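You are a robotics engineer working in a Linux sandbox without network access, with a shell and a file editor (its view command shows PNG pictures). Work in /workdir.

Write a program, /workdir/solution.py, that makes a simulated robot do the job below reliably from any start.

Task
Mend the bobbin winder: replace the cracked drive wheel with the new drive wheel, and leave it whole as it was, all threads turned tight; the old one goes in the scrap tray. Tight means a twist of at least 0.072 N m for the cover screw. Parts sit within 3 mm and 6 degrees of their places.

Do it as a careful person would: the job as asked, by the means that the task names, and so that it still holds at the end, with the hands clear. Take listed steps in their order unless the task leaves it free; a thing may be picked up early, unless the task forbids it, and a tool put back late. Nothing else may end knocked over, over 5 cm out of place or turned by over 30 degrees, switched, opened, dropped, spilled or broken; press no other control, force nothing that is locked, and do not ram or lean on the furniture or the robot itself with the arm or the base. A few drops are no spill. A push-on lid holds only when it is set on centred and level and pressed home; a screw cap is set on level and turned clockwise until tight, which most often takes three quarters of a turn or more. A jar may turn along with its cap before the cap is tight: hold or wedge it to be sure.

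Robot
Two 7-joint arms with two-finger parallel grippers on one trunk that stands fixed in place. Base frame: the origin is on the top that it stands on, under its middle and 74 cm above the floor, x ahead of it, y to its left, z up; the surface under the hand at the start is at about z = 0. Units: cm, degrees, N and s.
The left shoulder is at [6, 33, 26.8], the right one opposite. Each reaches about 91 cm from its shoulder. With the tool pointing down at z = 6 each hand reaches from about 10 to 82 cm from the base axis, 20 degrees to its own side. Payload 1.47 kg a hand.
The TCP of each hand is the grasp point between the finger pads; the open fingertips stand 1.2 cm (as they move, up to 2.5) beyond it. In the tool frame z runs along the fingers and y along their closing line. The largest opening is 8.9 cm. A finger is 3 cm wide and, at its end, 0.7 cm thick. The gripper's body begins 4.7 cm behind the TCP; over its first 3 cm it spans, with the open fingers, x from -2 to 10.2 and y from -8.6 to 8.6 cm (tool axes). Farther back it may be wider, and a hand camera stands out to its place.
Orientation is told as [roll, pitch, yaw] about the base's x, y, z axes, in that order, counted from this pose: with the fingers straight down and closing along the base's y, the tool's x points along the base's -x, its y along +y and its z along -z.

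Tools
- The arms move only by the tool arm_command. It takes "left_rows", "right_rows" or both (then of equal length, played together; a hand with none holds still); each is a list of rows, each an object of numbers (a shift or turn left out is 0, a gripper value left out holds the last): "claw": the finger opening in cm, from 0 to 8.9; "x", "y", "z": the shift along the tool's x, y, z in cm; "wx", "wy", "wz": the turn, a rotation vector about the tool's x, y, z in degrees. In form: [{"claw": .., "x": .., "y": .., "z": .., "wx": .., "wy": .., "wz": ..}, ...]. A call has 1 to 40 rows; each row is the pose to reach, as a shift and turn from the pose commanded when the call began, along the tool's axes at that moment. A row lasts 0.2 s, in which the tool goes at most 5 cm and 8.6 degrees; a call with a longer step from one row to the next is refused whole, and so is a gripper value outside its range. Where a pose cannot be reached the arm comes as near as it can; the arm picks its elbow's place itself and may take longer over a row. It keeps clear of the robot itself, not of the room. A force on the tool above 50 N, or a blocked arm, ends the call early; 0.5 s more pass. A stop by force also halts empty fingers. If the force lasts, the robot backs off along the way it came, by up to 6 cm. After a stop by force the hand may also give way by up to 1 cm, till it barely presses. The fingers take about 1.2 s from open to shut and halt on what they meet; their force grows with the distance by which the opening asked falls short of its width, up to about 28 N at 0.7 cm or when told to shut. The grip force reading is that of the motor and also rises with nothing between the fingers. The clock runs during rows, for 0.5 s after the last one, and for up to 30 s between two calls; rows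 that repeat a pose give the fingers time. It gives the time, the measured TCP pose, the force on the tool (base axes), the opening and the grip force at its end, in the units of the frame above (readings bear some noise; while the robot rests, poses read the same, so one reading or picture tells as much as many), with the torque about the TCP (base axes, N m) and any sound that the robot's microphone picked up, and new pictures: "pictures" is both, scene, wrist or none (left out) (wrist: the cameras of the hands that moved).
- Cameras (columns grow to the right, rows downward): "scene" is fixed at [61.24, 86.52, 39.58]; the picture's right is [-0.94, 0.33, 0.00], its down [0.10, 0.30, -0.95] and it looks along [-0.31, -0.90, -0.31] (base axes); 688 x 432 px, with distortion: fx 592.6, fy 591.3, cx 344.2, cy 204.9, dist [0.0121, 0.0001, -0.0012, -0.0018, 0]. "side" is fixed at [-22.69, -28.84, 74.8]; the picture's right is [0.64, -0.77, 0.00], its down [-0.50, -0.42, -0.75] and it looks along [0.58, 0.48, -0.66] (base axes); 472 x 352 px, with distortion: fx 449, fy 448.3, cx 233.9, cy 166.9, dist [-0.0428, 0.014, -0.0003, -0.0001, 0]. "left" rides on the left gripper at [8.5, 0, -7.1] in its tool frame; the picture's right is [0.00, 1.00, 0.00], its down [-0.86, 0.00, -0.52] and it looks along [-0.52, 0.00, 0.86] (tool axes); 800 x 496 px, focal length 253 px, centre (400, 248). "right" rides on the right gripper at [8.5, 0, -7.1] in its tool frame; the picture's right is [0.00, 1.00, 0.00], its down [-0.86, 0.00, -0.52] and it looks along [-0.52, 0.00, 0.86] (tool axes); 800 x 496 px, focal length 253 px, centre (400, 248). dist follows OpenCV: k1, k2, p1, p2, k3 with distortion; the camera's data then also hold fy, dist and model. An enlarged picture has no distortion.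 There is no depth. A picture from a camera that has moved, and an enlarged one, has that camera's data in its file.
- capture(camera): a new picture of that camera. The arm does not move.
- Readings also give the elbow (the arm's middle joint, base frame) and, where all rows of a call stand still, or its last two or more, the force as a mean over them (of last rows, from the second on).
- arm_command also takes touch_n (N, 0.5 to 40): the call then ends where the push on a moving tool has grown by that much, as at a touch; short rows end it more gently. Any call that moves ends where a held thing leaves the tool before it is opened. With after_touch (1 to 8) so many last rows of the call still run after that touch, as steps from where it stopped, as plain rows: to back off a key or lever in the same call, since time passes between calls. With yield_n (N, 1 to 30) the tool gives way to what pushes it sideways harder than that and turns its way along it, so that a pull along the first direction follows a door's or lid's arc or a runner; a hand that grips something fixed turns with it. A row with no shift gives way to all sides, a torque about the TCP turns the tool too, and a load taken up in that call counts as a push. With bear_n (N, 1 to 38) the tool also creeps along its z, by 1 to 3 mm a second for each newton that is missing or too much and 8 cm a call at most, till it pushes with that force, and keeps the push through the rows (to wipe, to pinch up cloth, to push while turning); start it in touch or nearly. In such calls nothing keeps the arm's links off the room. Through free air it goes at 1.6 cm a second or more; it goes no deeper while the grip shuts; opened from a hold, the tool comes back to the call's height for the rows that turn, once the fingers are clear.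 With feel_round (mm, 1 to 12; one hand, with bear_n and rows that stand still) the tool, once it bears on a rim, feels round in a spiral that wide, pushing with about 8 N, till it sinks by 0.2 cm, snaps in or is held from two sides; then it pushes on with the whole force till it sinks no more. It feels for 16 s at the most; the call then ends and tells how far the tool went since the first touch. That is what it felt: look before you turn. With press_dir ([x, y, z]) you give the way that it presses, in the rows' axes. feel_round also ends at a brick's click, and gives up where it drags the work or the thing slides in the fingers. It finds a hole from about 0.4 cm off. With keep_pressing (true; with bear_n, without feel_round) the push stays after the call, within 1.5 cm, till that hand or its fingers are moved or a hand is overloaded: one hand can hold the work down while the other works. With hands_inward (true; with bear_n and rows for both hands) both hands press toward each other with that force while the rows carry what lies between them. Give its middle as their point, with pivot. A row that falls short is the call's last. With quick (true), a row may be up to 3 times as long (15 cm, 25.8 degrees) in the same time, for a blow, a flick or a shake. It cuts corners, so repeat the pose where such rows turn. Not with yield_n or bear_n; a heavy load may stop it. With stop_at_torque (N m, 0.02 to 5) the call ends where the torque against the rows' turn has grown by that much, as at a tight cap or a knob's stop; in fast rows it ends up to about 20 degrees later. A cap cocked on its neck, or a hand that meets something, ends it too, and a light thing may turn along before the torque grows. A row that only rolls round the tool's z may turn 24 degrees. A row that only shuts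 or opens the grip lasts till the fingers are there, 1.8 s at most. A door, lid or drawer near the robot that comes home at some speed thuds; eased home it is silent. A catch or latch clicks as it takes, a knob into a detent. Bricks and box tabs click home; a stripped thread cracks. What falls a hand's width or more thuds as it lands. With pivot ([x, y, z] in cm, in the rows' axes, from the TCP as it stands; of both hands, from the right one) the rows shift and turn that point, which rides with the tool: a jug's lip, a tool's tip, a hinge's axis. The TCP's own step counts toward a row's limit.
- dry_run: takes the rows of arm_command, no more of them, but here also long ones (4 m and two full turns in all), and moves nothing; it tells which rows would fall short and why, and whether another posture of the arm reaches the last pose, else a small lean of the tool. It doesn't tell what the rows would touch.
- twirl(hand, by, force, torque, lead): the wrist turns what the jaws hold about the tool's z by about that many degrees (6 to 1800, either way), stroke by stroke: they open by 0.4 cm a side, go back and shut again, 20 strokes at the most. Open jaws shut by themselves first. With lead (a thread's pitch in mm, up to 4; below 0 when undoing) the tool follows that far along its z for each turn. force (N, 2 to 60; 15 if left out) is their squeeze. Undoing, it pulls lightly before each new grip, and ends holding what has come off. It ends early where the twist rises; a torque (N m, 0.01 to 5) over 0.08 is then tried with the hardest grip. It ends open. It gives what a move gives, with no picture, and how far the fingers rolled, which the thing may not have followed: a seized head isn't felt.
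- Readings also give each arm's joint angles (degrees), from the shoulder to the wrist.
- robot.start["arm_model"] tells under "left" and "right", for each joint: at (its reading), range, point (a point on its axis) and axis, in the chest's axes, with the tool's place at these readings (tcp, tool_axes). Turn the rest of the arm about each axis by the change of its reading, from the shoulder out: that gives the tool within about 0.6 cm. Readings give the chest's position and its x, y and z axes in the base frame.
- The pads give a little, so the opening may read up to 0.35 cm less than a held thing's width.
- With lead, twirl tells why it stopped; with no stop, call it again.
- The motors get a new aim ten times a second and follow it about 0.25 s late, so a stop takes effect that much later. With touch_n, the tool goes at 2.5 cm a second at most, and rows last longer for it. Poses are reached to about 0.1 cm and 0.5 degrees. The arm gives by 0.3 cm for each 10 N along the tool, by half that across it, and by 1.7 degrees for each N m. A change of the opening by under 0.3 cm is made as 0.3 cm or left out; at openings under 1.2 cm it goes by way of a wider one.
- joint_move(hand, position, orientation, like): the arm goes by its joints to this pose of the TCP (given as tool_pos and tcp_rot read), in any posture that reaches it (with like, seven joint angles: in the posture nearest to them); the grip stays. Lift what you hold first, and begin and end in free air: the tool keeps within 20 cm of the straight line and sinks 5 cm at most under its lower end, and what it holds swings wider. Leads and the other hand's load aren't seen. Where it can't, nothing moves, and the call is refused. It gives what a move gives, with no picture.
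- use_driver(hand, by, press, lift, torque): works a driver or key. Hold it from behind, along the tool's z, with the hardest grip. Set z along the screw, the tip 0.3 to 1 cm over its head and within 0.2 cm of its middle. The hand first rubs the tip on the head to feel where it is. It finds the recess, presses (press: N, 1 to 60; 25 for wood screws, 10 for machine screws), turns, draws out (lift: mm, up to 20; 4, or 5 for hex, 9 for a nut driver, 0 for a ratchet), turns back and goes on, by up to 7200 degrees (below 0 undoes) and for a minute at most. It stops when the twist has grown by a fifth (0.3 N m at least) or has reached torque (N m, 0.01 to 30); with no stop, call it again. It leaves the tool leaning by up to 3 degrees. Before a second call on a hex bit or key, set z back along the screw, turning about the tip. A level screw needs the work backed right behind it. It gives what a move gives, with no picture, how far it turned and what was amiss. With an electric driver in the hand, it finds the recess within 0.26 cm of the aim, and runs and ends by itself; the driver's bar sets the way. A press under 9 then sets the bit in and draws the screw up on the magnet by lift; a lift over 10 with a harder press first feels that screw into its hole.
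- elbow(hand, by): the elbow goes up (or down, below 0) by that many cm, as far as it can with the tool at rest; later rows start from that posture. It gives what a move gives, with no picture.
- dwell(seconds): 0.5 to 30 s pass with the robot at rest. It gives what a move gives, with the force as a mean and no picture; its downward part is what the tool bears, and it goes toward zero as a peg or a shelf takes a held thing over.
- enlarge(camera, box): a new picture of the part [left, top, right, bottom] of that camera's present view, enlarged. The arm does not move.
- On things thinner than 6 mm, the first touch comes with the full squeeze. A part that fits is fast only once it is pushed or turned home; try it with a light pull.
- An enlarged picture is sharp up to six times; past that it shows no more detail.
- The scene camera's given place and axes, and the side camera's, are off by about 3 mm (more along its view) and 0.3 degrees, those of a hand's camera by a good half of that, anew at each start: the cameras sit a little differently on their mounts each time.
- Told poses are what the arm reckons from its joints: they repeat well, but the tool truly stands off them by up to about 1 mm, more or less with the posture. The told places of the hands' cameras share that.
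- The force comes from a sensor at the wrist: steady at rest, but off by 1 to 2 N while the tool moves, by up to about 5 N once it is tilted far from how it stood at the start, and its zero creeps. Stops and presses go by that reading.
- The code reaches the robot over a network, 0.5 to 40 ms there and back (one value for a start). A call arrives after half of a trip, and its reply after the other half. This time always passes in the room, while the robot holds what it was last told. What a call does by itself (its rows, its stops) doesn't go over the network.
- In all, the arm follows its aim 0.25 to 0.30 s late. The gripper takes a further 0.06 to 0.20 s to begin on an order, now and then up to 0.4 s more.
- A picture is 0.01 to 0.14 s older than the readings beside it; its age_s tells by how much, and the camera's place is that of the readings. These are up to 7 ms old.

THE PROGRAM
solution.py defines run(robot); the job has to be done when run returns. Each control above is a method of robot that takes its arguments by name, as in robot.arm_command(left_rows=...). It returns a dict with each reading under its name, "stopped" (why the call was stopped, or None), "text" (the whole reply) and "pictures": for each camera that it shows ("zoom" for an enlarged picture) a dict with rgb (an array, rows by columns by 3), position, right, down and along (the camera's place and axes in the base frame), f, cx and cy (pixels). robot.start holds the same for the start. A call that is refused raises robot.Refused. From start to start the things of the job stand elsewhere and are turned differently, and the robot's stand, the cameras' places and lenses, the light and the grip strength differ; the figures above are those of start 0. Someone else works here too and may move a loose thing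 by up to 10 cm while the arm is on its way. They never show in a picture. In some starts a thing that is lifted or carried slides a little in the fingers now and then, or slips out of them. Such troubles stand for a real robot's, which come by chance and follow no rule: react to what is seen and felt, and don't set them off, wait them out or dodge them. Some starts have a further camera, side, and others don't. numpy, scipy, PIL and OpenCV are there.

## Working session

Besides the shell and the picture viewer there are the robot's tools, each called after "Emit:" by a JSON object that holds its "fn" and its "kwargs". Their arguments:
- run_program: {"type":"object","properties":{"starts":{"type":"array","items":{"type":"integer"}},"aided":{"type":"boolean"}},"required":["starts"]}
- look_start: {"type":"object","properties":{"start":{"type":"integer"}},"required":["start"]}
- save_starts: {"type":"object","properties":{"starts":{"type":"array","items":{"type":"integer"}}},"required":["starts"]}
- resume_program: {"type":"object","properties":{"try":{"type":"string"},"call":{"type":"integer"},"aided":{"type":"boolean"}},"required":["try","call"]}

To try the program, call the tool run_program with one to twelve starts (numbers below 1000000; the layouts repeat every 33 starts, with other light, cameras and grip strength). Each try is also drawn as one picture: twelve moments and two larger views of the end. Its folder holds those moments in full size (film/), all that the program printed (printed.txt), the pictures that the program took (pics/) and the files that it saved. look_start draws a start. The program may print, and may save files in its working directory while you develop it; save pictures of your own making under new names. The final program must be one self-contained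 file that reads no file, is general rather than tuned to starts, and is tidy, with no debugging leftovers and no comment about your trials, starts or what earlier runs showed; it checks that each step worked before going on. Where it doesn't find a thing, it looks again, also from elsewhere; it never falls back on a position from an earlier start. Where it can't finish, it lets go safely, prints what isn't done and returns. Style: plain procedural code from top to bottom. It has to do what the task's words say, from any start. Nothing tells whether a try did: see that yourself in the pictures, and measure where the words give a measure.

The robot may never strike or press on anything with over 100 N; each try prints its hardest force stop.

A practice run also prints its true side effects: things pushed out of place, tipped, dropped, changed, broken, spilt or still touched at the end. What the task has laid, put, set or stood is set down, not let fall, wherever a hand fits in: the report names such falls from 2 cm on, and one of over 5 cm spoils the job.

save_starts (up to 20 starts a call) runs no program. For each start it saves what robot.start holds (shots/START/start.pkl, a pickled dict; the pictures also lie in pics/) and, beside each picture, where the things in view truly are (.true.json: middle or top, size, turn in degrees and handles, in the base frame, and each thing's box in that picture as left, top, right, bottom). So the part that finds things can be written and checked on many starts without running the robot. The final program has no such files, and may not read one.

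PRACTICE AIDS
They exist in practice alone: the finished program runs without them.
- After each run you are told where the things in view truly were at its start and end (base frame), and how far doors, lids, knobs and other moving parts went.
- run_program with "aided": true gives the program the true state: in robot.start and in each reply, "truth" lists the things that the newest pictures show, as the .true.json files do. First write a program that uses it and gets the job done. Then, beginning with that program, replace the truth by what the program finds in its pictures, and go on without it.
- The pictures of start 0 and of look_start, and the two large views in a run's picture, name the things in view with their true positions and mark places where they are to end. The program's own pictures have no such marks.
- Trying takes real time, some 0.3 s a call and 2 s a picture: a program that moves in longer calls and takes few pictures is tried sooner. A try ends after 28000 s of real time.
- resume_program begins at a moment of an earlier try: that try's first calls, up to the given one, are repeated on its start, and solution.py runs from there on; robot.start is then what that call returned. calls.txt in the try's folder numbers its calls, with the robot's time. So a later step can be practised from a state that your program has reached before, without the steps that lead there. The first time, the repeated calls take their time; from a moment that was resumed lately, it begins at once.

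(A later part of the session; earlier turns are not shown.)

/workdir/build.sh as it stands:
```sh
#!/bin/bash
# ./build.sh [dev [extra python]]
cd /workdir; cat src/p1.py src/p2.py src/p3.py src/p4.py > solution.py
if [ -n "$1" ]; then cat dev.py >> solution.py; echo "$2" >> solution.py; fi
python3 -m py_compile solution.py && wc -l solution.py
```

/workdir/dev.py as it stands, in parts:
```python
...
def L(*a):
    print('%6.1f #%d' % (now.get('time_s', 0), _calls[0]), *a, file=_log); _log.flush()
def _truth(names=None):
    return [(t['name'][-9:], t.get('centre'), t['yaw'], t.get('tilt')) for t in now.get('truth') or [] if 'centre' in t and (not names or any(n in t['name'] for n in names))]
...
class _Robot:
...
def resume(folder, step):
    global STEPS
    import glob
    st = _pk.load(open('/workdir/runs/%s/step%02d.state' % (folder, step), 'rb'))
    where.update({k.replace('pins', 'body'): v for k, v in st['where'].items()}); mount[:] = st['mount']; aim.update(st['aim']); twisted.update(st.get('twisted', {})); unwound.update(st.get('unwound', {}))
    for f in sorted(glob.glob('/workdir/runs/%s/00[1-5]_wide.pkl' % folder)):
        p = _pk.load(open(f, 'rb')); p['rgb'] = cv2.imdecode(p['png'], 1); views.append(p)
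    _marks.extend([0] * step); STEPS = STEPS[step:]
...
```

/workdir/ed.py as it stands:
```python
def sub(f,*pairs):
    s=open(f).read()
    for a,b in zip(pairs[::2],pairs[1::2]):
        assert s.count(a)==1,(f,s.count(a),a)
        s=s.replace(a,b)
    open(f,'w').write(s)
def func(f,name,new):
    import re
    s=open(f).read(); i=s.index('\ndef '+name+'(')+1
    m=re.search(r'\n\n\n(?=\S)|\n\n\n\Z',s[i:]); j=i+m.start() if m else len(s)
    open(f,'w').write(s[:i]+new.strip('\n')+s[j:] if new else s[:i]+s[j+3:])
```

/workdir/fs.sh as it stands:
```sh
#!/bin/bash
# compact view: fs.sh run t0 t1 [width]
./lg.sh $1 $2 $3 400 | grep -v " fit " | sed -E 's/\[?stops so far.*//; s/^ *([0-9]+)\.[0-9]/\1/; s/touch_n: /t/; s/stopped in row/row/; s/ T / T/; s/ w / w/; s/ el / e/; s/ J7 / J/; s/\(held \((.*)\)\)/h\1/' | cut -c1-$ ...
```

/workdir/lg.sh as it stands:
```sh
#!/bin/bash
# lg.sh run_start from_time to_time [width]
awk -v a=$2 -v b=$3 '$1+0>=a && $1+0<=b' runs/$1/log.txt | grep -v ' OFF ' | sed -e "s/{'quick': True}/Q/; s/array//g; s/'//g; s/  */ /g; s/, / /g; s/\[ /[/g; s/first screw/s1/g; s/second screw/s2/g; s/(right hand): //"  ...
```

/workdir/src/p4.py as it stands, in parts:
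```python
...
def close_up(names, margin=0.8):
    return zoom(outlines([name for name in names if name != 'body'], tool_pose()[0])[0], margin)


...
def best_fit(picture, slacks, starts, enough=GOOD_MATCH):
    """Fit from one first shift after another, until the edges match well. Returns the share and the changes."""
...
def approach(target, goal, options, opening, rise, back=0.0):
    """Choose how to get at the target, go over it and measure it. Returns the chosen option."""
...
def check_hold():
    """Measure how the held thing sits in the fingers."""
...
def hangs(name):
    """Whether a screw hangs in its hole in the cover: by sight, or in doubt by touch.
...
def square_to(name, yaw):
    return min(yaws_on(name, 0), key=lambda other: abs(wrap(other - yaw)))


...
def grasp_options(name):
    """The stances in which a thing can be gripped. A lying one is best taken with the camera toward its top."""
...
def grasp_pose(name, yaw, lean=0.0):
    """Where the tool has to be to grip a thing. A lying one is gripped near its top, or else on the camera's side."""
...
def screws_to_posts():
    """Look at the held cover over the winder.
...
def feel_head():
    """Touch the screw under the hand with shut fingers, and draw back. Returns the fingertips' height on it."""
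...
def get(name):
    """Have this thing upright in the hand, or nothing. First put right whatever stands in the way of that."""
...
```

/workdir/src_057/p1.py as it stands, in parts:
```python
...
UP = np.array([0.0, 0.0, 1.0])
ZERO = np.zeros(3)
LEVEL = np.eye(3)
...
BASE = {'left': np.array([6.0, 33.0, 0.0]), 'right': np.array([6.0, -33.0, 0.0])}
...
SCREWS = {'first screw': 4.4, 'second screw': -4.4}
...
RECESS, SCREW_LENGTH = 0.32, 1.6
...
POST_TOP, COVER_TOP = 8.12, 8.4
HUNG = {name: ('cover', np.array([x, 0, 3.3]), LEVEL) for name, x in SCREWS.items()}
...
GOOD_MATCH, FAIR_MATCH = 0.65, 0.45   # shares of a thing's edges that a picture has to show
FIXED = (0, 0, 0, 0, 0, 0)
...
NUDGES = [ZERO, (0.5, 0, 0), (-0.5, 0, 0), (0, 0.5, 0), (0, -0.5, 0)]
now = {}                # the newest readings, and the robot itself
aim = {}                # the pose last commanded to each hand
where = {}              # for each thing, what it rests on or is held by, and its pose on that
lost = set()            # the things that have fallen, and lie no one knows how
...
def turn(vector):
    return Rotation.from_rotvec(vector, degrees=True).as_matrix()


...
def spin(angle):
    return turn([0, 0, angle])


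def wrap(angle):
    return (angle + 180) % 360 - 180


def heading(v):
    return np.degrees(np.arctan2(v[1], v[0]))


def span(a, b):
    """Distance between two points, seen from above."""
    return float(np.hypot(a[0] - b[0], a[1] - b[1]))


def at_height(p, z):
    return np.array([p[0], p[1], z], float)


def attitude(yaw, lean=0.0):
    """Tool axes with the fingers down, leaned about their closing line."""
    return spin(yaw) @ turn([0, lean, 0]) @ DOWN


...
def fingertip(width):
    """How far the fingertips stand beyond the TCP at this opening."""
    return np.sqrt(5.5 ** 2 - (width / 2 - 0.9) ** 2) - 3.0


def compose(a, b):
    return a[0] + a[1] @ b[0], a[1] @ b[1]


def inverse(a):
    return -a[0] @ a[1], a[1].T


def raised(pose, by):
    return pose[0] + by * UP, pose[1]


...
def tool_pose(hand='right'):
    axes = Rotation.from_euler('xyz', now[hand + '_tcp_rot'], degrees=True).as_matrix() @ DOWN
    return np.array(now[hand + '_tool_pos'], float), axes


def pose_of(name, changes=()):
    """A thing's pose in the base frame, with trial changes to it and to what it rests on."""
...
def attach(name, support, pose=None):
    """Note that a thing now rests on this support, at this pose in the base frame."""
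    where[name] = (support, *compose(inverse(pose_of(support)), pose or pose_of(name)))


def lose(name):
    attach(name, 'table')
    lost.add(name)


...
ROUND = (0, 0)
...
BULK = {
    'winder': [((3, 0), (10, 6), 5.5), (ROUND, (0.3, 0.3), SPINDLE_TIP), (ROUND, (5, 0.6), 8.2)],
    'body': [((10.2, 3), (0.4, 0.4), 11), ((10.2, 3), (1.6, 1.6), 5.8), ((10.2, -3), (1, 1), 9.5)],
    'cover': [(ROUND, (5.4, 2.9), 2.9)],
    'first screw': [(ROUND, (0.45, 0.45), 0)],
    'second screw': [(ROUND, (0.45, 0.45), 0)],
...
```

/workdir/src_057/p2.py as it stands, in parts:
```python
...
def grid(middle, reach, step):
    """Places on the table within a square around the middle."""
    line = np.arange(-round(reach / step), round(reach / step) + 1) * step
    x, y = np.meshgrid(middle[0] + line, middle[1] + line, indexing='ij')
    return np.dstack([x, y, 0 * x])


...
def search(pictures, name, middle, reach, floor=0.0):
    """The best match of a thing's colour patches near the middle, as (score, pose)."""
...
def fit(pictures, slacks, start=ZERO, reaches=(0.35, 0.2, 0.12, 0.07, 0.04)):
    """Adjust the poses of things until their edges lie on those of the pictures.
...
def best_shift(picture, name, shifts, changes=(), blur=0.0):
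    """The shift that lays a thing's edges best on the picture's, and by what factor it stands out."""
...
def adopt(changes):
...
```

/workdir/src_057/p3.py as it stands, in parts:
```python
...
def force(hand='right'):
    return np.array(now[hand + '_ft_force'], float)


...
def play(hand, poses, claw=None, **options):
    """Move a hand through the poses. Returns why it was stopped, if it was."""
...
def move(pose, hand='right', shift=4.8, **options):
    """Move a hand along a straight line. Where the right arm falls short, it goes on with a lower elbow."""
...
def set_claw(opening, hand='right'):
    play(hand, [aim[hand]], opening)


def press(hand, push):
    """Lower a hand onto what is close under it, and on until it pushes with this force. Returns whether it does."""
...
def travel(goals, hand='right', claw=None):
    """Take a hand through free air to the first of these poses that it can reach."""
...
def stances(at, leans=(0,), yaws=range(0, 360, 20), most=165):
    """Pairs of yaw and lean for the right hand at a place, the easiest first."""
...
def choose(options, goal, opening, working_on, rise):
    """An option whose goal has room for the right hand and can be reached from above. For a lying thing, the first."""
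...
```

View /tmp/v.png

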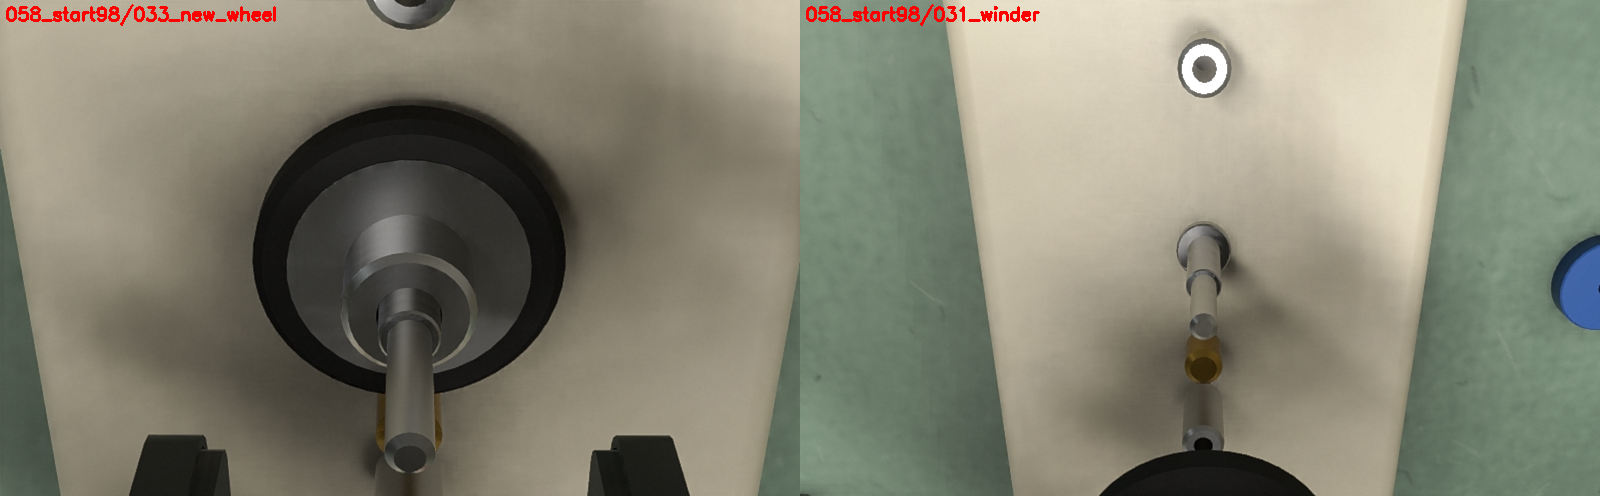

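```bash
cd /workdir; cat > posts2.py <<'E'
import re,glob,sys,numpy as np,cv2
im=np.full((700,1500,3),255,np.uint8); rng=np.random.default_rng(0)
def px(i,d,m): return int(60+750*i+(d+.25)*900),int(650-m*1500)
for i in (0,1):
    for d in np.arange(-.2,.51,.1): cv2.line(im,px(i,d,0),px(i,d,.4),(220,220,220)); cv2.putText(im,'%.1f'%d,px(i,d,-.02),0,.5,(0,0,0))
    for m in np.arange(0,.41,.1): cv2.line(im,px(i,-.2,m),px(i,.5,m),(220,220,220))
for f in sorted(sum((glob.glob('runs/%s*/log.txt'%a) for a in sys.argv[1:]),[])):
    P=[]
    for l in open(f):
        if 'POSTS' in l:
            v=[np.array(x.replace(',',' ').split(),float) for x in re.findall(r'\[([^\]]*)\]',l)]
            if len(v)>=5 and len(v[2])==2: P.append(v)
    if not P: continue
    k=next((i for i,v in enumerate(P) if max(v[0][2],v[1][2])>-0.05),None)
    if not k: continue
    e=k
    while e+1<len(P) and P[e+1][0][2]+P[e+1][1][2]>P[e][0][2]+P[e][1][2]-.1: e+=1
    c=tuple(int(x) for x in rng.integers(0,200,3))
    for i in (0,1):
        pts=[px(i,v[i][2],min(.4,np.linalg.norm(v[2+i]-P[k-1][2+i]))) for v in P[k-1:e+1]]
        cv2.polylines(im,[np.array(pts)],False,c,1,cv2.LINE_AA)
        for p in pts: cv2.circle(im,p,3,c,-1)
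        if pts[-1][1]<480: cv2.putText(im,f.split('start')[1].split('/')[0],pts[-1],0,.5,c)
cv2.imwrite('/tmp/v.png',im)
E
python3 posts2.py 04[3-9] 05
```

```text
(no output)
```

View /tmp/v.png

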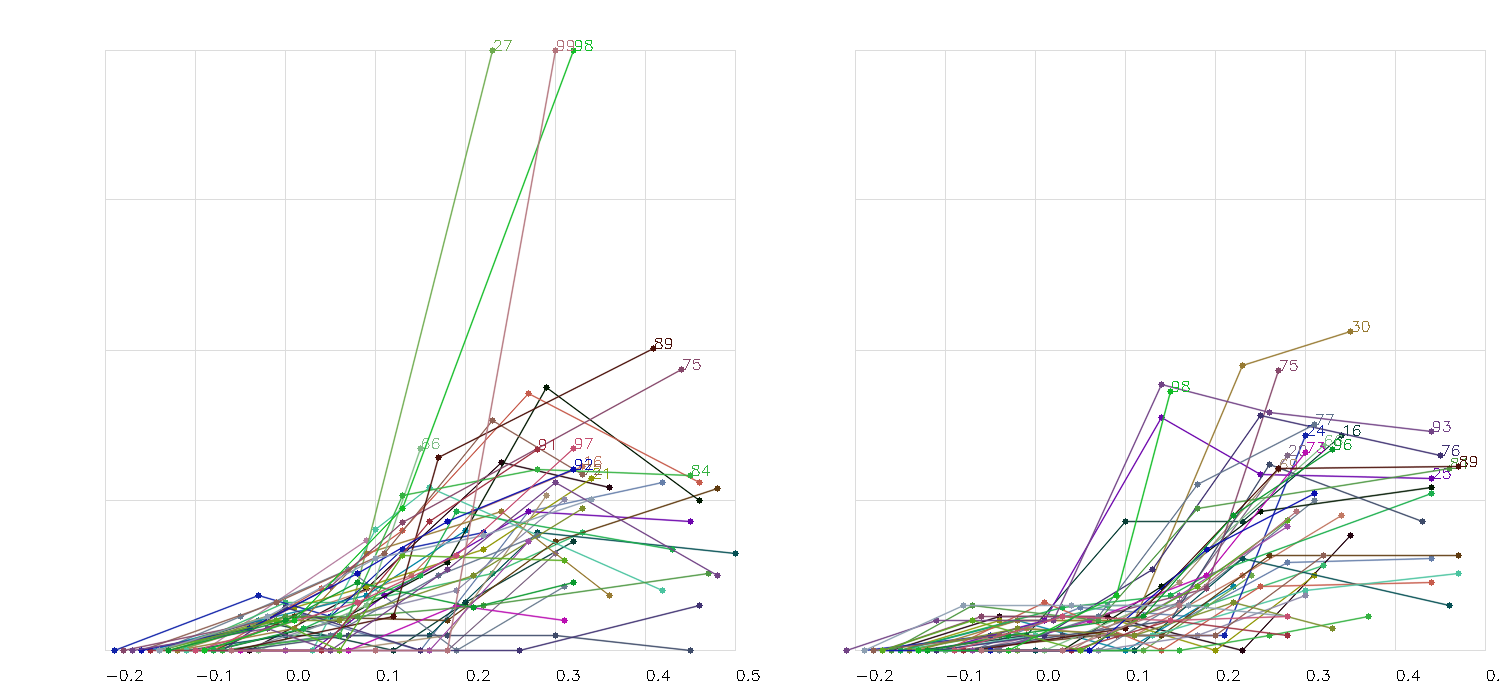

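```bash
cd /workdir; cat > posts3.py <<'E'
import re,glob,sys,numpy as np
for f in sorted(sum((glob.glob('runs/%s*/log.txt'%a) for a in sys.argv[1:]),[])):
    P=[]; F=None; after=[]
    for l in open(f):
        m=re.search(r"F \[([^\]]*)\]",l)
        if m:
            F=np.array(m.group(1).split(','),float); h=re.search(r"held', array\(\[([^\]]*)",l)
            if P and h: P[-1][-1].append((float(h.group(1).split(',')[2]),F))
        if 'POSTS' in l:
            v=[np.array(x.replace(',',' ').split(),float) for x in re.findall(r'\[([^\]]*)\]',l)]
            if len(v)>=5 and len(v[2])==2: P.append(v+[F,[]])
    if not P: continue
    k=next((i for i,v in enumerate(P) if max(v[0][2],v[1][2])>-0.05),None)
    if not k: continue
    e=k
    while e+1<len(P) and P[e+1][0][2]+P[e+1][1][2]>P[e][0][2]+P[e][1][2]-.1: e+=1
    F0=P[k-1][-2]
    print(f.split('start')[1].split('/')[0].ljust(3),' | '.join('%.2f %.2f f%.0f,%.0f'%(v[0][2],v[1][2],np.hypot(*(v[-2]-F0)[:2]),(v[-2]-F0)[2]) for v in P[e-1:e+1]),P[e][5],'>>',*['%.2f f%.0f,%.0f'%(h,np.hypot(*(g-F0)[:2]),(g-F0)[2]) for h,g in P[e][-1][:2]])
E
python3 posts3.py 04[68] 058 | sed 's/-0 /0 /g; s/ f0,0//g'
```

```text
Traceback (most recent call last):
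  File "/workdir/posts3.py", line 7, in <module>
    F=np.array(m.group(1).split(','),float); h=re.search(r"held', array\(\[([^\]]*)",l)
ValueError: could not convert string to float: '-0.09  0.02 -0.84'
```

```bash
cd /workdir; sed -i 's/r"F \\\[/r" F \\[/' posts3.py; python3 posts3.py 04[68] 058 | sed 's/,-0/,0/g; s/ f0,0//g'
```

```text
21  0.22 0.20 | 0.34 0.31 [0. 0.] >> 5.81 5.53 f0,1
24  0.13 0.21 f1,0 | 0.22 0.30 f3,0 [17.  2.] >> 6.71 f5,1
25  0.27 0.25 | 0.45 0.44 f0,-2 [0. 0.] >> 5.72 5.52 f1,0
26  0.30 0.26 | 0.48 0.47 f0,-2 [0. 0.] >> 5.77 5.46 f1,4
28  0.28 0.23 | 0.50 0.46 f0,-3 [1. 0.] >> 5.74 5.49 f0,1
30  0.29 0.25 | 0.46 0.44 f1,-2 [0.] >> 5.83 5.50 f1,3
65  0.16 0.30 | 0.42 0.47 f1,-5 [0. 1.] >> 5.79 5.54
66  0.09 0.12 | 0.15 0.32 [0. 5.] >> 6.61
67  0.19 0.18 | 0.31 0.30 [0. 0.] >> 5.73 5.49 f0,1
68  0.19 0.19 f1,0 | 0.43 0.44 f0,-4 [1. 1.] >> 6.15 f1,0 6.15
69  0.18 0.16 | 0.29 0.27 [0. 0.] >> 5.74 5.54
71  0.30 0.26 | 0.45 0.43 f0,-1 [0. 0.] >> 5.73 5.56 f0,2
72  0.23 0.20 | 0.33 0.32 f1,0 [0. 0.] >> 5.74 f1,0 5.54 f0,1
73  0.19 0.19 | 0.31 0.30 [0. 0.] >> 5.78 5.58 f0,1
75  0.13 0.19 | 0.44 0.27 f5,2 [10. 22.] >> 6.65
76  0.26 0.25 | 0.46 0.45 f1,-3 [1. 0.] >> 5.78 5.54 f0,2
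77  0.17 0.18 | 0.28 0.31 [0. 0.] >> 5.74 5.55
88  0.21 0.22 | 0.33 0.33 [0. 0.] >> 5.74 5.52
89  0.17 0.27 | 0.41 0.47 f0,-3 [1. 0.] >> 5.76 5.58 f1,1
90  0.16 0.16 | 0.27 0.28 [0. 0.] >> 5.84 5.52 f0,1
91  0.16 0.15 | 0.28 0.28 [0. 0.] >> 5.80 5.60 f0,2
92  0.18 0.19 | 0.32 0.31 f1,0 [0. 0.] >> 5.72 5.54 f0,1
93  0.30 0.26 | 0.48 0.44 f0,-2 [0. 0.] >> 5.82 5.54 f0,6
94  0.13 0.18 | 0.31 0.28 [1. 1.] >> 5.77 5.58 f0,1
95  0.22 0.17 | 0.34 0.28 [0. 0.] >> 5.71 5.49
96  0.21 0.22 | 0.32 0.33 [0. 0.] >> 5.74 5.54 f0,1
97  0.19 0.15 | 0.32 0.28 [0. 0.] >> 5.75 f1,0 5.54 f1,0
98  0.13 0.09 | 0.32 0.15 f4,-1 [2. 1.] >> 6.65 f1,0
99  0.18 0.16 | 0.30 0.29 [0. 9.] >> 6.64
```

```bash
cd /workdir; python3 - <<'E'
from ed import *
f='src/p4.py'
func(f,'hangs','''def hangs(name):
    """Whether a screw hangs in its hole in the cover: by sight, or in doubt by touch. If it is gone, it is lost."""
    where[name] = HUNG[name]
    top, picture = pose_of(name)[0], close_up([name])
    shift, _ = best_shift(picture, name, grid(ROUND, 1.2, 0.03).reshape(-1, 3))
    attach(name, 'cover', (top + shift, LEVEL))
    if fit([picture], {name: (0.1, 0.1, 0.05, 3, 3, 0)})[1]['all'] < GOOD_MATCH:
        travel([(top + (fingertip(0) + 1.2) * UP, aim['right'][1])], claw=0)
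        if abs(feel_head() - top[2]) > 0.22:
            lose(name)
    return name not in lost


def ease_back(name):
    """Push a screw that is wedged beside its hole back: the fingertips bear on the cover and close over the hole."""
    def goal(yaw, _):
        return hole + (fingertip(3.0) - 0.4) * UP, attitude(yaw)
    hole = compose(pose_of('cover'), HUNG[name][1:])[0]
    yaws = heading(pose_of(name)[0] - hole) + np.array([-90, 90])
    travel([raised(goal(*choose(stances(hole, (0,), yaws), goal, 3.0, 'cover', 3.0)), 1.5)], claw=3.0)
    press('right', 20)
    set_claw(0)
    set_claw(2.0)
    move(raised(aim['right'], 4.0), shift=0.5)
''')
E
cat > x6.py <<'E'
resume('058_start98', 9)
def run(robot):
    now.update(robot.start, robot=_Robot(robot)); now['mishaps']=0
    for h in BASE: aim[h]=tool_pose(h)
    def goal(yaw, lean): return grasp_pose('cover', yaw, lean)
    for k in range(4):
        approach('cover', goal, lambda: grasp_options('cover'), 8, 8.0)
        bad=[]
        for n in SCREWS:
            ok=hangs(n); off=where[n][1]-HUNG[n][1]; print(n, ok, off)
            if span(off,ZERO)>.27: bad.append(n)
        print(_truth(['cover']))
        if not bad: break
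        ease_back(bad[0])
E
./build.sh dev "$(cat x6.py)"; sed -n 428,431p runs/058_start98/calls.txt | cut -c1-150
```

```text
1937 solution.py
428 443.9 s arm_command
429 444.0 s enlarge
430 444.1 s dry_run
431 444.2 s dry_run
```

Emit:
{"fn": "resume_program", "kwargs": {"try": "058_start98", "call": 429, "aided": true}}

```text
start 98: the program ran to its end; ended at 515 s after 64 calls; force stops 0; side effects: none; picture: runs/059_start98/film.png
truly, at the start (base frame, cm): bobbin winder middle [23.7, -20.1, 5.5], turned -96.0 degrees; new drive wheel middle [44.8, -17.6, 1.1], turned -48.0 degrees; wheel cover middle [24.0, -17.1, 6.9], turned -96.0 degrees; bobbin middle [24.0, -17.1, 10.0], turned -96.0 degrees; cover screw middle [24.4, -12.8, 8.0], turned -96.0 degrees; cover screw middle [23.5, -21.5, 8.0], turned -96.0 degrees; bobbin collar middle [24.0, -17.1, 9.0], turned -96.0 degrees; scrap top [23.4, 9.6, 0.4], turned -59.0 degrees; leaflet middle [59.4, -7.5, 13.3], turned -55.0 degrees; cross screwdriver middle [52.3, -31.7, 7.8], turned -48.0 degrees; scrap tray middle [23.4, 9.6, 1.1], turned -59.0 degrees
truly, at the end (base frame, cm): bobbin winder middle [23.4, -20.3, 5.5], turned -95.0 degrees; new drive wheel middle [23.6, -17.4, 6.9], turned 38.0 degrees; wheel cover middle [35.3, -40.8, 1.5], turned 178.0 degrees; bobbin middle [32.0, -2.2, 0.6], turned -96.0 degrees; cover screw middle [39.6, -41.1, 2.5], turned -88.0 degrees; cover screw middle [31.4, -40.5, 2.4], turned -115.0 degrees; bobbin collar middle [36.8, -21.0, 0.5], turned 39.0 degrees; cracked drive wheel middle [23.3, 9.7, 1.5], turned -76.0 degrees; scrap top [23.4, 9.7, 0.4], turned -60.0 degrees; cross screwdriver middle [52.3, -31.7, 7.8],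 turned -48.0 degrees; leaflet middle [59.4, -7.5, 13.3], turned -55.0 degrees
first screw True [-0.45 -0.06  0.  ]
second screw True [-0.09 -0.09  0.  ]
[('eel cover', [37.6, -40.4, 1.5], 180.0, 0), ('ver screw', [42.0, -40.3, 2.5], -90.0, 0), ('ver screw', [33.6, -40.3, 2.4], -114.0, 2)]
first screw True [-0.45 -0.08  0.  ]
second screw True [-0.03 -0.03  0.  ]
[('eel cover', [37.2, -40.4, 1.5], -179.0, 0), ('ver screw', [41.6, -40.4, 2.5], -90.0, 0), ('ver screw', [33.2, -40.4, 2.4], -112.0, 3)]
first screw True [-0.39 -0.08  0.  ]
second screw True [-0.   -0.06  0.  ]
[('eel cover', [36.4, -40.5, 1.5], -179.0, 0), ('ver screw', [40.8, -40.4, 2.5], -89.0, 0), ('ver screw', [32.5, -40.5, 2.4], -112.0, 3)]
first screw True [-0.54 -0.09  0.  ]
second screw True [-0.    0.09  0.  ]
[('eel cover', [36.3, -40.6, 1.5], 180.0, 0), ('ver screw', [40.7, -40.7, 2.5], -88.0, 0), ('ver screw', [32.4, -40.4, 2.4], -113.0, 3)]
```

```bash
cd /workdir; ./fs.sh 059_start98 450 466 160 | grep -v measured | head -16
```

```text
451 #11 r 6 [33.34 -40.35 5.31] [-0.5 -0.1 97.8] F [-0.5 1.2 5.9] T0.01 w3.05 e56 J63 
453 #12 r 5 [33.45 -40.37 5.11] [-0.4 0.3 97.9] F [0.2 2.4 12.0] T-0.02 w3.88 e56 J64 
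455 #13 r 3 [33.46 -40.37 5.36] [-0.3 0.2 97.9] F [-5.6 4.3 23.4] T0.03 w2.55 e57 J64 
458 #15 r 1 [33.69 -40.52 5.44] [-0.3 0.2 97.4] F [-0.3 -0.3 0.2] T0.01 w2.0 e57 J64 
460 #16 r 9 [33.67 -40.48 9.39] [-0.3 0.2 97.5] F [-0.1 -0.1 -0.5] T0.01 w2.0 e56 J64 
462 #19 r 5 Q [37.58 -40.36 11.11] [-0.1 0.0 -179.9] F [-0.2 0.3 -0.5] T0.01 w7.95 e56 J-12 
464 #25 r 4 Q [32.75 -40.57 6.81] [0.0 -0.1 101.2] F [-0.4 -0.1 -0.4] T0.02 w2.95 e56 J60 
```

```bash
cd /workdir; grep -E "^ *[0-9.]+ #(14|2[6-9]|3[0-2]|4[2-9]) +r" runs/059_start98/log.txt | cut -c1-260
```

```text
 457.2 #14     r 1  [33.69, -40.52, 5.44] [-0.3, 0.2, 97.5] F [-0.3, -0.8, 1.1] T 0.01 w 0.88 el 57 J7 64  stopped in row 1 (right hand): the held thing left the tool; the commanded pose is now the measured one 
 466.1 #26     r 9 {'touch_n': 4} [32.85, -40.58, 5.38] [0.0, 0.0, 101.5] F [-0.1, 0.1, 0.1] T 0.02 w 2.95 el 56 J7 60  stopped in row 8 (right hand): TOUCH 
 467.9 #27     r 6  [32.96, -40.54, 5.33] [-0.3, 0.0, 101.5] F [-0.2, 1.2, 5.7] T 0.03 w 3.0 el 56 J7 60   
 469.9 #28     r 5  [33.03, -40.55, 5.08] [-0.3, 0.4, 101.5] F [-0.3, 2.5, 10.6] T 0.0 w 4.05 el 56 J7 61   
 471.1 #29     r 3  [33.1, -40.57, 5.28] [-0.3, 0.6, 101.5] F [-3.7, 4.4, 21.1] T -0.02 w 3.05 el 56 J7 61   
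 472.8 #30     r 1  [33.26, -40.67, 5.38] [-0.3, 0.1, 101.2] F [-1.9, 1.7, 21.5] T 0.04 w 0.88 el 57 J7 60   
 474.5 #31     r 1  [33.25, -40.67, 5.42] [-0.2, 0.0, 101.2] F [-0.3, -0.1, 0.5] T 0.01 w 1.95 el 56 J7 60   
 476.6 #32     r 8  [32.86, -40.54, 8.42] [-0.2, 0.0, 101.2] F [-0.2, -0.4, -0.5] T 0.01 w 1.95 el 56 J7 60   
 483.6 #42     r 9 {'touch_n': 4} [32.09, -40.6, 5.39] [0.1, -0.1, 103.1] F [-0.4, -0.1, 0.5] T 0.02 w 3.0 el 56 J7 58  stopped in row 9 (right hand): TOUCH 
 485.3 #43     r 6  [32.13, -40.59, 5.31] [-0.3, -0.1, 103.1] F [0.0, 0.8, 6.0] T 0.03 w 3.0 el 56 J7 58   
 487.7 #44     r 5  [32.28, -40.58, 5.31] [0.1, 0.3, 103.2] F [-2.2, 2.7, 15.5] T -0.02 w 2.95 el 56 J7 59   
 488.6 #45     r 2  [32.3, -40.58, 5.3] [0.1, 0.3, 103.2] F [-3.3, 3.5, 19.3] T -0.02 w 3.0 el 56 J7 59   
 490.4 #46     r 1  [32.46, -40.72, 5.39] [0.0, 0.2, 103.1] F [-1.8, 0.4, 19.5] T 0.01 w 0.88 el 56 J7 58   
 492.0 #47     r 1  [32.46, -40.72, 5.42] [0.0, 0.1, 103.1] F [-0.6, -0.4, 0.6] T 0.01 w 1.95 el 56 J7 58   
 494.1 #48     r 8  [32.03, -40.56, 8.51] [0.0, 0.1, 103.1] F [-0.3, -0.3, -0.5] T 0.01 w 1.95 el 56 J7 58   
```

```bash
cd /workdir; python3 - <<'E'
from ed import *
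f='src/p4.py'
func(f,'ease_back','''def ease_back(name):
    """Push a screw that is wedged beside its hole back, with one finger on its head and one on the cover's wall."""
    def goal(yaw, _):
        tool = turn(12 * np.cross(UP, way)) @ attitude(yaw)
        return hole + (width / 2 - 0.49) * way - (0.36 + 0.1 * width) * UP - fingertip(width) * tool[:, 2], tool
    (at, axes), hole = pose_of('cover'), compose(pose_of('cover'), HUNG[name][1:])[0]
    walls = [(side * axes[:, k], half) for k, half in enumerate(BULK['cover'][0][1]) for side in (-1, 1)]
    way, half = max(walls, key=lambda wall: wall[0] @ (hole - pose_of(name)[0]))
    width = min(7, half - (hole - at) @ way + 0.44)
    pose = goal(*choose(stances(hole, (0,), [heading(way) - 90, heading(way) + 90]), goal, width + 1.8, 'cover', 3.0))
    travel([raised(pose, 1.8)], claw=width + 1.8)
    move(pose, shift=0.2, touch_n=4)
    set_claw(width)
    set_claw(width + 1.8)
    move(raised(pose, 4.0))
''')
E
./build.sh dev "$(cat x6.py)"
```

```text
1941 solution.py
```

Emit:
{"fn": "resume_program", "kwargs": {"try": "058_start98", "call": 429, "aided": true}}

```text
start 98: the program ran to its end; ended at 484 s after 52 calls; force stops 0; side effects: none; picture: runs/060_start98/film.png
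truly, at the start (base frame, cm): bobbin winder middle [23.7, -20.1, 5.5], turned -96.0 degrees; new drive wheel middle [44.8, -17.6, 1.1], turned -48.0 degrees; wheel cover middle [24.0, -17.1, 6.9], turned -96.0 degrees; bobbin middle [24.0, -17.1, 10.0], turned -96.0 degrees; cover screw middle [24.4, -12.8, 8.0], turned -96.0 degrees; cover screw middle [23.5, -21.5, 8.0], turned -96.0 degrees; bobbin collar middle [24.0, -17.1, 9.0], turned -96.0 degrees; scrap top [23.4, 9.6, 0.4], turned -59.0 degrees; leaflet middle [59.4, -7.5, 13.3], turned -55.0 degrees; cross screwdriver middle [52.3, -31.7, 7.8], turned -48.0 degrees; scrap tray middle [23.4, 9.6, 1.1], turned -59.0 degrees
truly, at the end (base frame, cm): bobbin winder middle [23.4, -20.3, 5.5], turned -95.0 degrees; new drive wheel middle [23.6, -17.4, 6.9], turned 38.0 degrees; wheel cover middle [35.9, -40.5, 1.5], turned 179.0 degrees; bobbin middle [32.0, -2.2, 0.6], turned -96.0 degrees; cover screw middle [40.3, -40.6, 2.5], turned -92.0 degrees; cover screw middle [32.0, -40.3, 2.4], turned -116.0 degrees; bobbin collar middle [36.8, -21.0, 0.5], turned 39.0 degrees; cracked drive wheel middle [23.3, 9.7, 1.5], turned -76.0 degrees; scrap top [23.4, 9.7, 0.4], turned -60.0 degrees; cross screwdriver middle [52.3, -31.7, 7.8], turned -48.0 degrees; leaflet middle [59.4, -7.5, 13.3], turned -55.0 degrees
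first screw True [-0.48 -0.03  0.  ]
second screw True [-0.12 -0.09  0.  ]
[('eel cover', [37.6, -40.4, 1.5], 180.0, 0), ('ver screw', [42.0, -40.3, 2.5], -90.0, 0), ('ver screw', [33.6, -40.3, 2.4], -114.0, 2)]
first screw True [-0.48 -0.06  0.  ]
second screw True [-0.03 -0.12  0.  ]
[('eel cover', [37.5, -40.4, 1.5], 179.0, 0), ('ver screw', [41.9, -40.4, 2.5], -91.0, 0), ('ver screw', [33.5, -40.3, 2.4], -114.0, 4)]
first screw True [-0.51 -0.06  0.  ]
second screw True [-0.03 -0.09  0.  ]
[('eel cover', [36.6, -40.4, 1.5], 179.0, 0), ('ver screw', [41.1, -40.4, 2.5], -91.0, 0), ('ver screw', [32.7, -40.3, 2.4], -114.0, 3)]
first screw True [-0.51 -0.07  0.  ]
second screw True [-0.03 -0.09  0.  ]
[('eel cover', [35.9, -40.4, 1.5], 179.0, 0), ('ver screw', [40.3, -40.4, 2.5], -92.0, 0), ('ver screw', [32.0, -40.3, 2.4], -115.0, 3)]
```

```bash
cd /workdir; ./lg.sh 060_start98 446 462 170 | grep -E "#[0-9]+ r " | head -16
```

```text
 447.3 #9 r 5 Q [32.39 -40.36 7.08] [-12.0 -0.1 89.9] F [-0.3 -0.3 -0.6] T 0.01 w 3.2 el 55 J7 59 
 449.9 #10 r 10 {touch_n: 4} [32.38 -40.3 5.27] [-11.9 -0.2 90.0] F [-0.1 0.0 -0.7] T 0.02 w 3.2 el 56 J7 57 
 451.2 #11 r 1 [32.5 -40.34 5.5] [-12.0 -0.1 90.0] F [-1.2 -0.2 4.6] T 0.0 w 1.4 el 56 J7 58 
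 452.8 #12 r 1 [32.51 -40.32 5.53] [-11.9 -0.2 90.0] F [-0.5 0.0 -0.4] T 0.02 w 3.2 el 56 J7 58 
 453.7 #13 r 1 [32.26 -40.36 8.98] [-12.3 0.0 90.0] F [-0.4 0.0 -0.8] T 0.01 w 3.2 el 54 J7 60 
 455.3 #16 r 5 Q [37.55 -40.33 11.13] [0.2 -0.5 -179.7] F [-0.2 0.0 -0.2] T 0.01 w 7.92 el 56 J7 -12 
 457.4 #22 r 5 Q [32.31 -40.42 7.07] [-11.9 0.1 89.3] F [-0.1 -0.3 -0.4] T 0.02 w 3.27 el 55 J7 61 
 460.0 #23 r 10 {touch_n: 4} [32.3 -40.34 5.24] [-11.7 0.1 89.6] F [-0.6 -0.4 -0.5] T 0.03 w 3.27 el 56 J7 59 
 461.1 #24 r 1 [32.34 -40.36 5.49] [-12.0 0.1 89.6] F [-1.4 0.6 4.7] T 0.02 w 1.48 el 56 J7 59 
```

```bash
cd /workdir; python3 - <<'E'
from ed import *
f='src/p4.py'
sub(f,"""        tool = turn(12 * np.cross(UP, way)) @ attitude(yaw)
        return hole + (width / 2 - 0.49) * way - (0.36 + 0.1 * width) * UP - fingertip(width) * tool[:, 2], tool
""","""        lean = turn(28 * np.cross(UP, way))
        return hole - 0.58 * way - 0.45 * UP + lean @ (width / 2 * way + fingertip(width) * UP), lean @ attitude(yaw)
""","min(7, half - (hole - at) @ way + 0.44)","min(7, (half - (hole - at) @ way + 0.58) / 0.88)",
"    set_claw(width)\n","    set_claw(width - 0.3)\n")
E
./build.sh dev "$(cat x6.py)"
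```

```text
1941 solution.py
```

Emit:
{"fn": "resume_program", "kwargs": {"try": "058_start98", "call": 429, "aided": true}}

```text
start 98: the program crashed; ended at 446 s after 6 calls; force stops 0; side effects: none; picture: runs/061_start98/film.png
truly, at the start (base frame, cm): bobbin winder middle [23.7, -20.1, 5.5], turned -96.0 degrees; new drive wheel middle [44.8, -17.6, 1.1], turned -48.0 degrees; wheel cover middle [24.0, -17.1, 6.9], turned -96.0 degrees; bobbin middle [24.0, -17.1, 10.0], turned -96.0 degrees; cover screw middle [24.4, -12.8, 8.0], turned -96.0 degrees; cover screw middle [23.5, -21.5, 8.0], turned -96.0 degrees; bobbin collar middle [24.0, -17.1, 9.0], turned -96.0 degrees; scrap top [23.4, 9.6, 0.4], turned -59.0 degrees; leaflet middle [59.4, -7.5, 13.3], turned -55.0 degrees; cross screwdriver middle [52.3, -31.7, 7.8], turned -48.0 degrees; scrap tray middle [23.4, 9.6, 1.1], turned -59.0 degrees
truly, at the end (base frame, cm): bobbin winder middle [23.4, -20.3, 5.5], turned -95.0 degrees; new drive wheel middle [23.6, -17.4, 6.9], turned 38.0 degrees; wheel cover middle [37.6, -40.4, 1.5], turned 180.0 degrees; bobbin middle [32.0, -2.2, 0.6], turned -96.0 degrees; cover screw middle [42.0, -40.3, 2.5], turned -90.0 degrees; cover screw middle [33.6, -40.3, 2.4], turned -114.0 degrees; bobbin collar middle [36.8, -21.0, 0.5], turned 39.0 degrees; cracked drive wheel middle [23.3, 9.7, 1.5], turned -76.0 degrees; scrap top [23.4, 9.7, 0.4], turned -60.0 degrees; cross screwdriver middle [52.3, -31.7, 7.8], turned -48.0 degrees; leaflet middle [59.4, -7.5, 13.3], turned -55.0 degrees
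first screw True [-0.48 -0.03  0.  ]
second screw True [-0.12 -0.09  0.  ]
[('eel cover', [37.6, -40.4, 1.5], 180.0, 0), ('ver screw', [42.0, -40.3, 2.5], -90.0, 0), ('ver screw', [33.6, -40.3, 2.4], -114.0, 2)]
Traceback (most recent call last):
  File "solution.py", line 1941, in run
    ease_back(bad[0])
    ~~~~~~~~~^^^^^^^^
  File "solution.py", line 1086, in ease_back
    pose = goal(*choose(stances(hole, (0,), [heading(way) - 90, heading(way) + 90]), goal, width + 1.8, 'cover', 3.0))
                 ~~~~~~^^^^^^^^^^^^^^^^^^^^^^^^^^^^^^^^^^^^^^^^^^^^^^^^^^^^^^^^^^^^^^^^^^^^^^^^^^^^^^^^^^^^^^^^^^^^^^
  File "solution.py", line 883, in choose
    return pick(itertools.islice(good, 1 if is_lying(working_on) else None), f'the hand cannot get at the {working_on}')
  File "solution.py", line 874, in pick
    raise Cramped(complaint)
<run_path>.Cramped: the hand cannot get at the cover
```

```bash
cd /workdir; ./lg.sh 061_start98 446 462 170 | grep -E "#[0-9]+ r " | head -16
```

```text
(no output)
```

```bash
cd /workdir; sed -i 's/lean = turn(28 \* np.cross/lean = turn(22 * np.cross/; s/+ 0.58) \/ 0.88)/+ 0.55) \/ 0.93)/; s/hole - 0.58 \* way/hole - 0.55 * way/' src/p4.py; ./build.sh dev "$(cat x6.py)"
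```

```text
1941 solution.py
```

Emit:
{"fn": "resume_program", "kwargs": {"try": "058_start98", "call": 429, "aided": true}}

```text
start 98: the program ran to its end; ended at 489 s after 52 calls; force stops 0; side effects: none; picture: runs/062_start98/film.png
truly, at the start (base frame, cm): bobbin winder middle [23.7, -20.1, 5.5], turned -96.0 degrees; new drive wheel middle [44.8, -17.6, 1.1], turned -48.0 degrees; wheel cover middle [24.0, -17.1, 6.9], turned -96.0 degrees; bobbin middle [24.0, -17.1, 10.0], turned -96.0 degrees; cover screw middle [24.4, -12.8, 8.0], turned -96.0 degrees; cover screw middle [23.5, -21.5, 8.0], turned -96.0 degrees; bobbin collar middle [24.0, -17.1, 9.0], turned -96.0 degrees; scrap top [23.4, 9.6, 0.4], turned -59.0 degrees; leaflet middle [59.4, -7.5, 13.3], turned -55.0 degrees; cross screwdriver middle [52.3, -31.7, 7.8], turned -48.0 degrees; scrap tray middle [23.4, 9.6, 1.1], turned -59.0 degrees
truly, at the end (base frame, cm): bobbin winder middle [23.4, -20.3, 5.5], turned -95.0 degrees; new drive wheel middle [23.6, -17.4, 6.9], turned 38.0 degrees; wheel cover middle [38.4, -40.1, 1.5], turned -179.0 degrees; bobbin middle [32.0, -2.2, 0.6], turned -96.0 degrees; cover screw middle [42.7, -39.9, 2.5], turned -89.0 degrees; cover screw middle [34.5, -40.0, 2.4], turned -113.0 degrees; bobbin collar middle [36.8, -21.0, 0.5], turned 39.0 degrees; cracked drive wheel middle [23.3, 9.7, 1.5], turned -76.0 degrees; scrap top [23.4, 9.7, 0.4], turned -60.0 degrees; cross screwdriver middle [52.3, -31.7, 7.8], turned -48.0 degrees; leaflet middle [59.4, -7.5, 13.3], turned -55.0 degrees
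first screw True [-0.51 -0.03  0.  ]
second screw True [-0.12 -0.09  0.  ]
[('eel cover', [37.6, -40.4, 1.5], 180.0, 0), ('ver screw', [42.0, -40.3, 2.5], -90.0, 0), ('ver screw', [33.6, -40.3, 2.4], -114.0, 2)]
first screw True [-0.48 -0.06  0.  ]
second screw True [-0.03 -0.09  0.  ]
[('eel cover', [37.7, -40.2, 1.5], 180.0, 0), ('ver screw', [42.2, -40.2, 2.5], -91.0, 0), ('ver screw', [33.8, -40.1, 2.4], -113.0, 4)]
first screw True [-0.48 -0.09  0.  ]
second screw True [ 0.03 -0.06 -0.  ]
[('eel cover', [38.1, -40.1, 1.5], -180.0, 0), ('ver screw', [42.4, -40.0, 2.5], -90.0, 0), ('ver screw', [34.1, -40.0, 2.4], -113.0, 3)]
first screw True [-0.51 -0.08  0.  ]
second screw True [ 0.09 -0.09 -0.  ]
[('eel cover', [38.2, -40.1, 1.5], -180.0, 0), ('ver screw', [42.5, -40.0, 2.5], -90.0, 0), ('ver screw', [34.3, -40.1, 2.4], -113.0, 3)]
```

```bash
cd /workdir; ./lg.sh 062_start98 446 464 170 | grep -E "#[0-9]+ r " | head -16
```

```text
 449.1 #9 r 7 Q [32.0 -40.34 6.73] [-21.9 0.0 90.0] F [-0.5 0.1 -0.7] T 0.01 w 3.48 el 50 J7 114 
 451.7 #10 r 10 {touch_n: 4} [31.93 -40.29 4.88] [-21.8 0.0 90.1] F [-0.4 -0.2 -0.6] T 0.03 w 3.48 el 53 J7 126 
 453.2 #11 r 1 [32.09 -40.43 5.11] [-22.3 0.1 90.0] F [-2.2 -1.6 9.4] T 0.0 w 1.6 el 53 J7 125 
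 455.2 #12 r 1 [32.1 -40.41 5.15] [-22.3 0.0 89.9] F [-0.5 0.0 -0.7] T 0.02 w 3.45 el 53 J7 124 
 456.0 #13 r 1 [31.84 -40.22 8.55] [-21.7 -0.1 90.0] F [-0.4 -0.1 -1.0] T 0.02 w 3.45 el 47 J7 108 
 457.6 #16 r 5 Q [37.65 -40.33 11.22] [-0.2 0.1 -179.3] F [-0.5 0.0 -0.4] T 0.02 w 7.95 el 46 J7 28 
 460.1 #22 r 7 Q [32.12 -40.31 6.65] [-22.0 0.0 90.2] F [-0.4 -0.4 -1.0] T 0.04 w 3.52 el 50 J7 114 
 462.4 #23 r 9 {touch_n: 4} [32.17 -40.3 4.9] [-22.0 0.1 90.3] F [-0.5 0.2 -0.4] T 0.0 w 3.52 el 53 J7 126 
```

```bash
cd /workdir
grep STEP runs/058_start99/log.txt | sed -n 10p; cat > x7.py <<'E'
resume('058_start99', 9)
import os, json
rng=np.random.default_rng(int.from_bytes(os.urandom(4),'big'))
def quick_ways():
    slacks = {'winder': (0.2, 0.2, 0.1, 0.5, 0.5, 1), 'body': FIXED, 'cover': (0.1, 0.05, 0.03, 0.3, 0.7, 0.5)}
    share, changes = best_fit(close_up(['cover']), slacks, 0.4 * np.array(NUDGES), 0.85)
    at, axes = pose_of('winder', changes)
    posts = [at + axes @ [x, 0, POST_TOP] for x in SCREWS.values()]
    out=[]
    for name in SCREWS:
        head, axes = pose_of(name, changes)
        out.append(min((post - head + SCREW_LENGTH * axes[:, 2] for post in posts), key=np.linalg.norm))
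    adopt({'winder': changes['winder'] * (1, 1, 0, 0, 0, 1)})
    return np.array(out)
def screws_true():
    t=_truth(['cover']); c=[x for x in t if x[0]=='eel cover'][0]; s=[x for x in t if x[0]=='ver screw']
    loc=[(np.array(x[1])-c[1])@spin(c[2]) for x in s]
    return [x[3] for x in s], [round(float(np.hypot(abs(l[0])-4.4,l[1])),2) for l in loc], c[3]
def lower_cover(goal):
    move(raised(goal, 1.15), shift=0.2)
    res=[]
    for trial in range(NT):
        var=VARS[int(rng.integers(len(VARS)))]
        at, axes = pose_of('winder'); yaw=square_to('winder', heading(pose_of('cover')[1][:,0]))
        lean=turn([var.get('tilt',0)*rng.choice([-1,1]),0,0])
        move(compose((at_height(at,6.75)+2*UP-spin(yaw)@lean@(2*UP), spin(yaw)@lean), inverse(where['cover'][1:])))
        want=spin(rng.uniform(0,360))[:,0]*0.07
        for count in range(4):
            ways=quick_ways(); way=ways.mean(0)+want
            line = pose_of('first screw')[0] - pose_of('second screw')[0]
            swing = wrap(heading(line + ways[0] - ways[1]) - heading(line))
            if span(way,ZERO)<.05 and abs(swing)<.6 and way[2]>-.35: break
            over = aim['right'][0] + way + 0.18 * UP, spin(swing * (abs(swing) > 0.3)) @ aim['right'][1]
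            play('right', [raised(aim['right'], 0.4)] + [raised(over, z) for z in (0.5, 0.5, 0.3, 0.15, 0)])
        ways, offs, q = screws_to_posts(); before=screws_true()
        if len(before[1])<2 or max(before[1])>.38 or max(before[0])>9: print('END', before); break
        z0=tool_pose()[0][2]+ways[:,2].mean(); F0=force(); fm=0
        for k in range(30):
            depth=z0-tool_pose()[0][2]
            if depth>.255 or fm>2: break
            move(raised(aim['right'], -(max(.06,min(.2,.05-depth)))), shift=var.get('shift',.04))
            fm=max(fm,np.hypot(*(force()-F0)[:2]))
        w2=quick_ways(); after=screws_true()
        r=dict(var=var,mis=np.round(ways[:,:2]-offs[:,:2],2).tolist(),ways=np.round(ways[:,:2],2).tolist(),depth=np.round(w2[:,2],2).tolist(),f=round(float(fm),1),fz=round(float(force()[2]-F0[2]),1),before=before,after=after)
        L('TRIAL',json.dumps(r))
        res.append('%s:%s'%(VARS.index(var),'G' if fm>2 or max(after[0])>after[2]+3 or max(after[1])>.38 else 'e' if max(w2[:,2])>.38 else '.'))
        move(raised(aim['right'], 1.2 if max(w2[:,2])>.36 else .6), shift=.1)
        if max(w2[:,2])>.36 or fm>2: check_hold()
    print(*res)
    raise SystemExit
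NT=40
VARS=[{}, {'tilt':2.5}]
E
./build.sh dev "$(cat x7.py)"
```

```text
 356.8 #234 STEP cover seat ()
1979 solution.py
```

Emit:
{"fn": "resume_program", "kwargs": {"try": "058_start99", "call": 234, "aided": true}}

```text
start 99: the program ran to its end; ended at 546 s after 222 calls; force stops 0; side effects: bw hood is still touched; picture: runs/063_start99/film.png
truly, at the start (base frame, cm): bobbin winder middle [18.6, 1.2, 5.5], turned -88.0 degrees; new drive wheel middle [41.3, 9.1, 1.1], turned -4.0 degrees; wheel cover middle [18.5, 4.2, 6.9], turned -88.0 degrees; bobbin middle [18.5, 4.2, 10.0], turned -88.0 degrees; cover screw middle [18.4, 8.6, 8.0], turned -88.0 degrees; cover screw middle [18.6, -0.2, 8.0], turned -88.0 degrees; bobbin collar middle [18.5, 4.2, 9.0], turned -88.0 degrees; scrap top [35.8, 27.7, 0.4], turned -109.0 degrees; leaflet middle [56.7, 11.9, 13.3], turned -93.0 degrees; cross screwdriver middle [34.1, -24.1, 7.8], turned -90.0 degrees; scrap tray middle [35.8, 27.7, 1.1], turned -109.0 degrees
truly, at the end (base frame, cm): bobbin winder middle [18.4, 1.2, 5.5], turned -88.0 degrees; new drive wheel middle [18.3, 4.2, 6.9], turned 2.0 degrees; wheel cover middle [18.3, 4.3, 8.1], turned -88.0 degrees; bobbin middle [33.5, 0.2, 0.6], turned -107.0 degrees; cover screw middle [18.6, 8.4, 9.1], turned 33.0 degrees; cover screw middle [18.5, 0.0, 9.1], turned 0.0 degrees; bobbin collar middle [31.5, 9.4, 0.5], turned 97.0 degrees; cracked drive wheel middle [35.8, 27.7, 1.5], turned -96.0 degrees; scrap top [35.8, 27.7, 0.4], turned -109.0 degrees; scrap tray middle [35.8, 27.7, 1.1], turned -109.0 degrees; cross screwdriver middle [34.1, -24.1, 7.8], turned -90.0 degrees; leaflet middle [56.7, 11.9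, 13.3], turned -93.0 degrees
END ([3, 3], [0.54, 0.11], 3)
1:e 1:. 1:G 0:. 0:. 1:e 1:. 0:e 0:. 0:. 1:. 0:G
```

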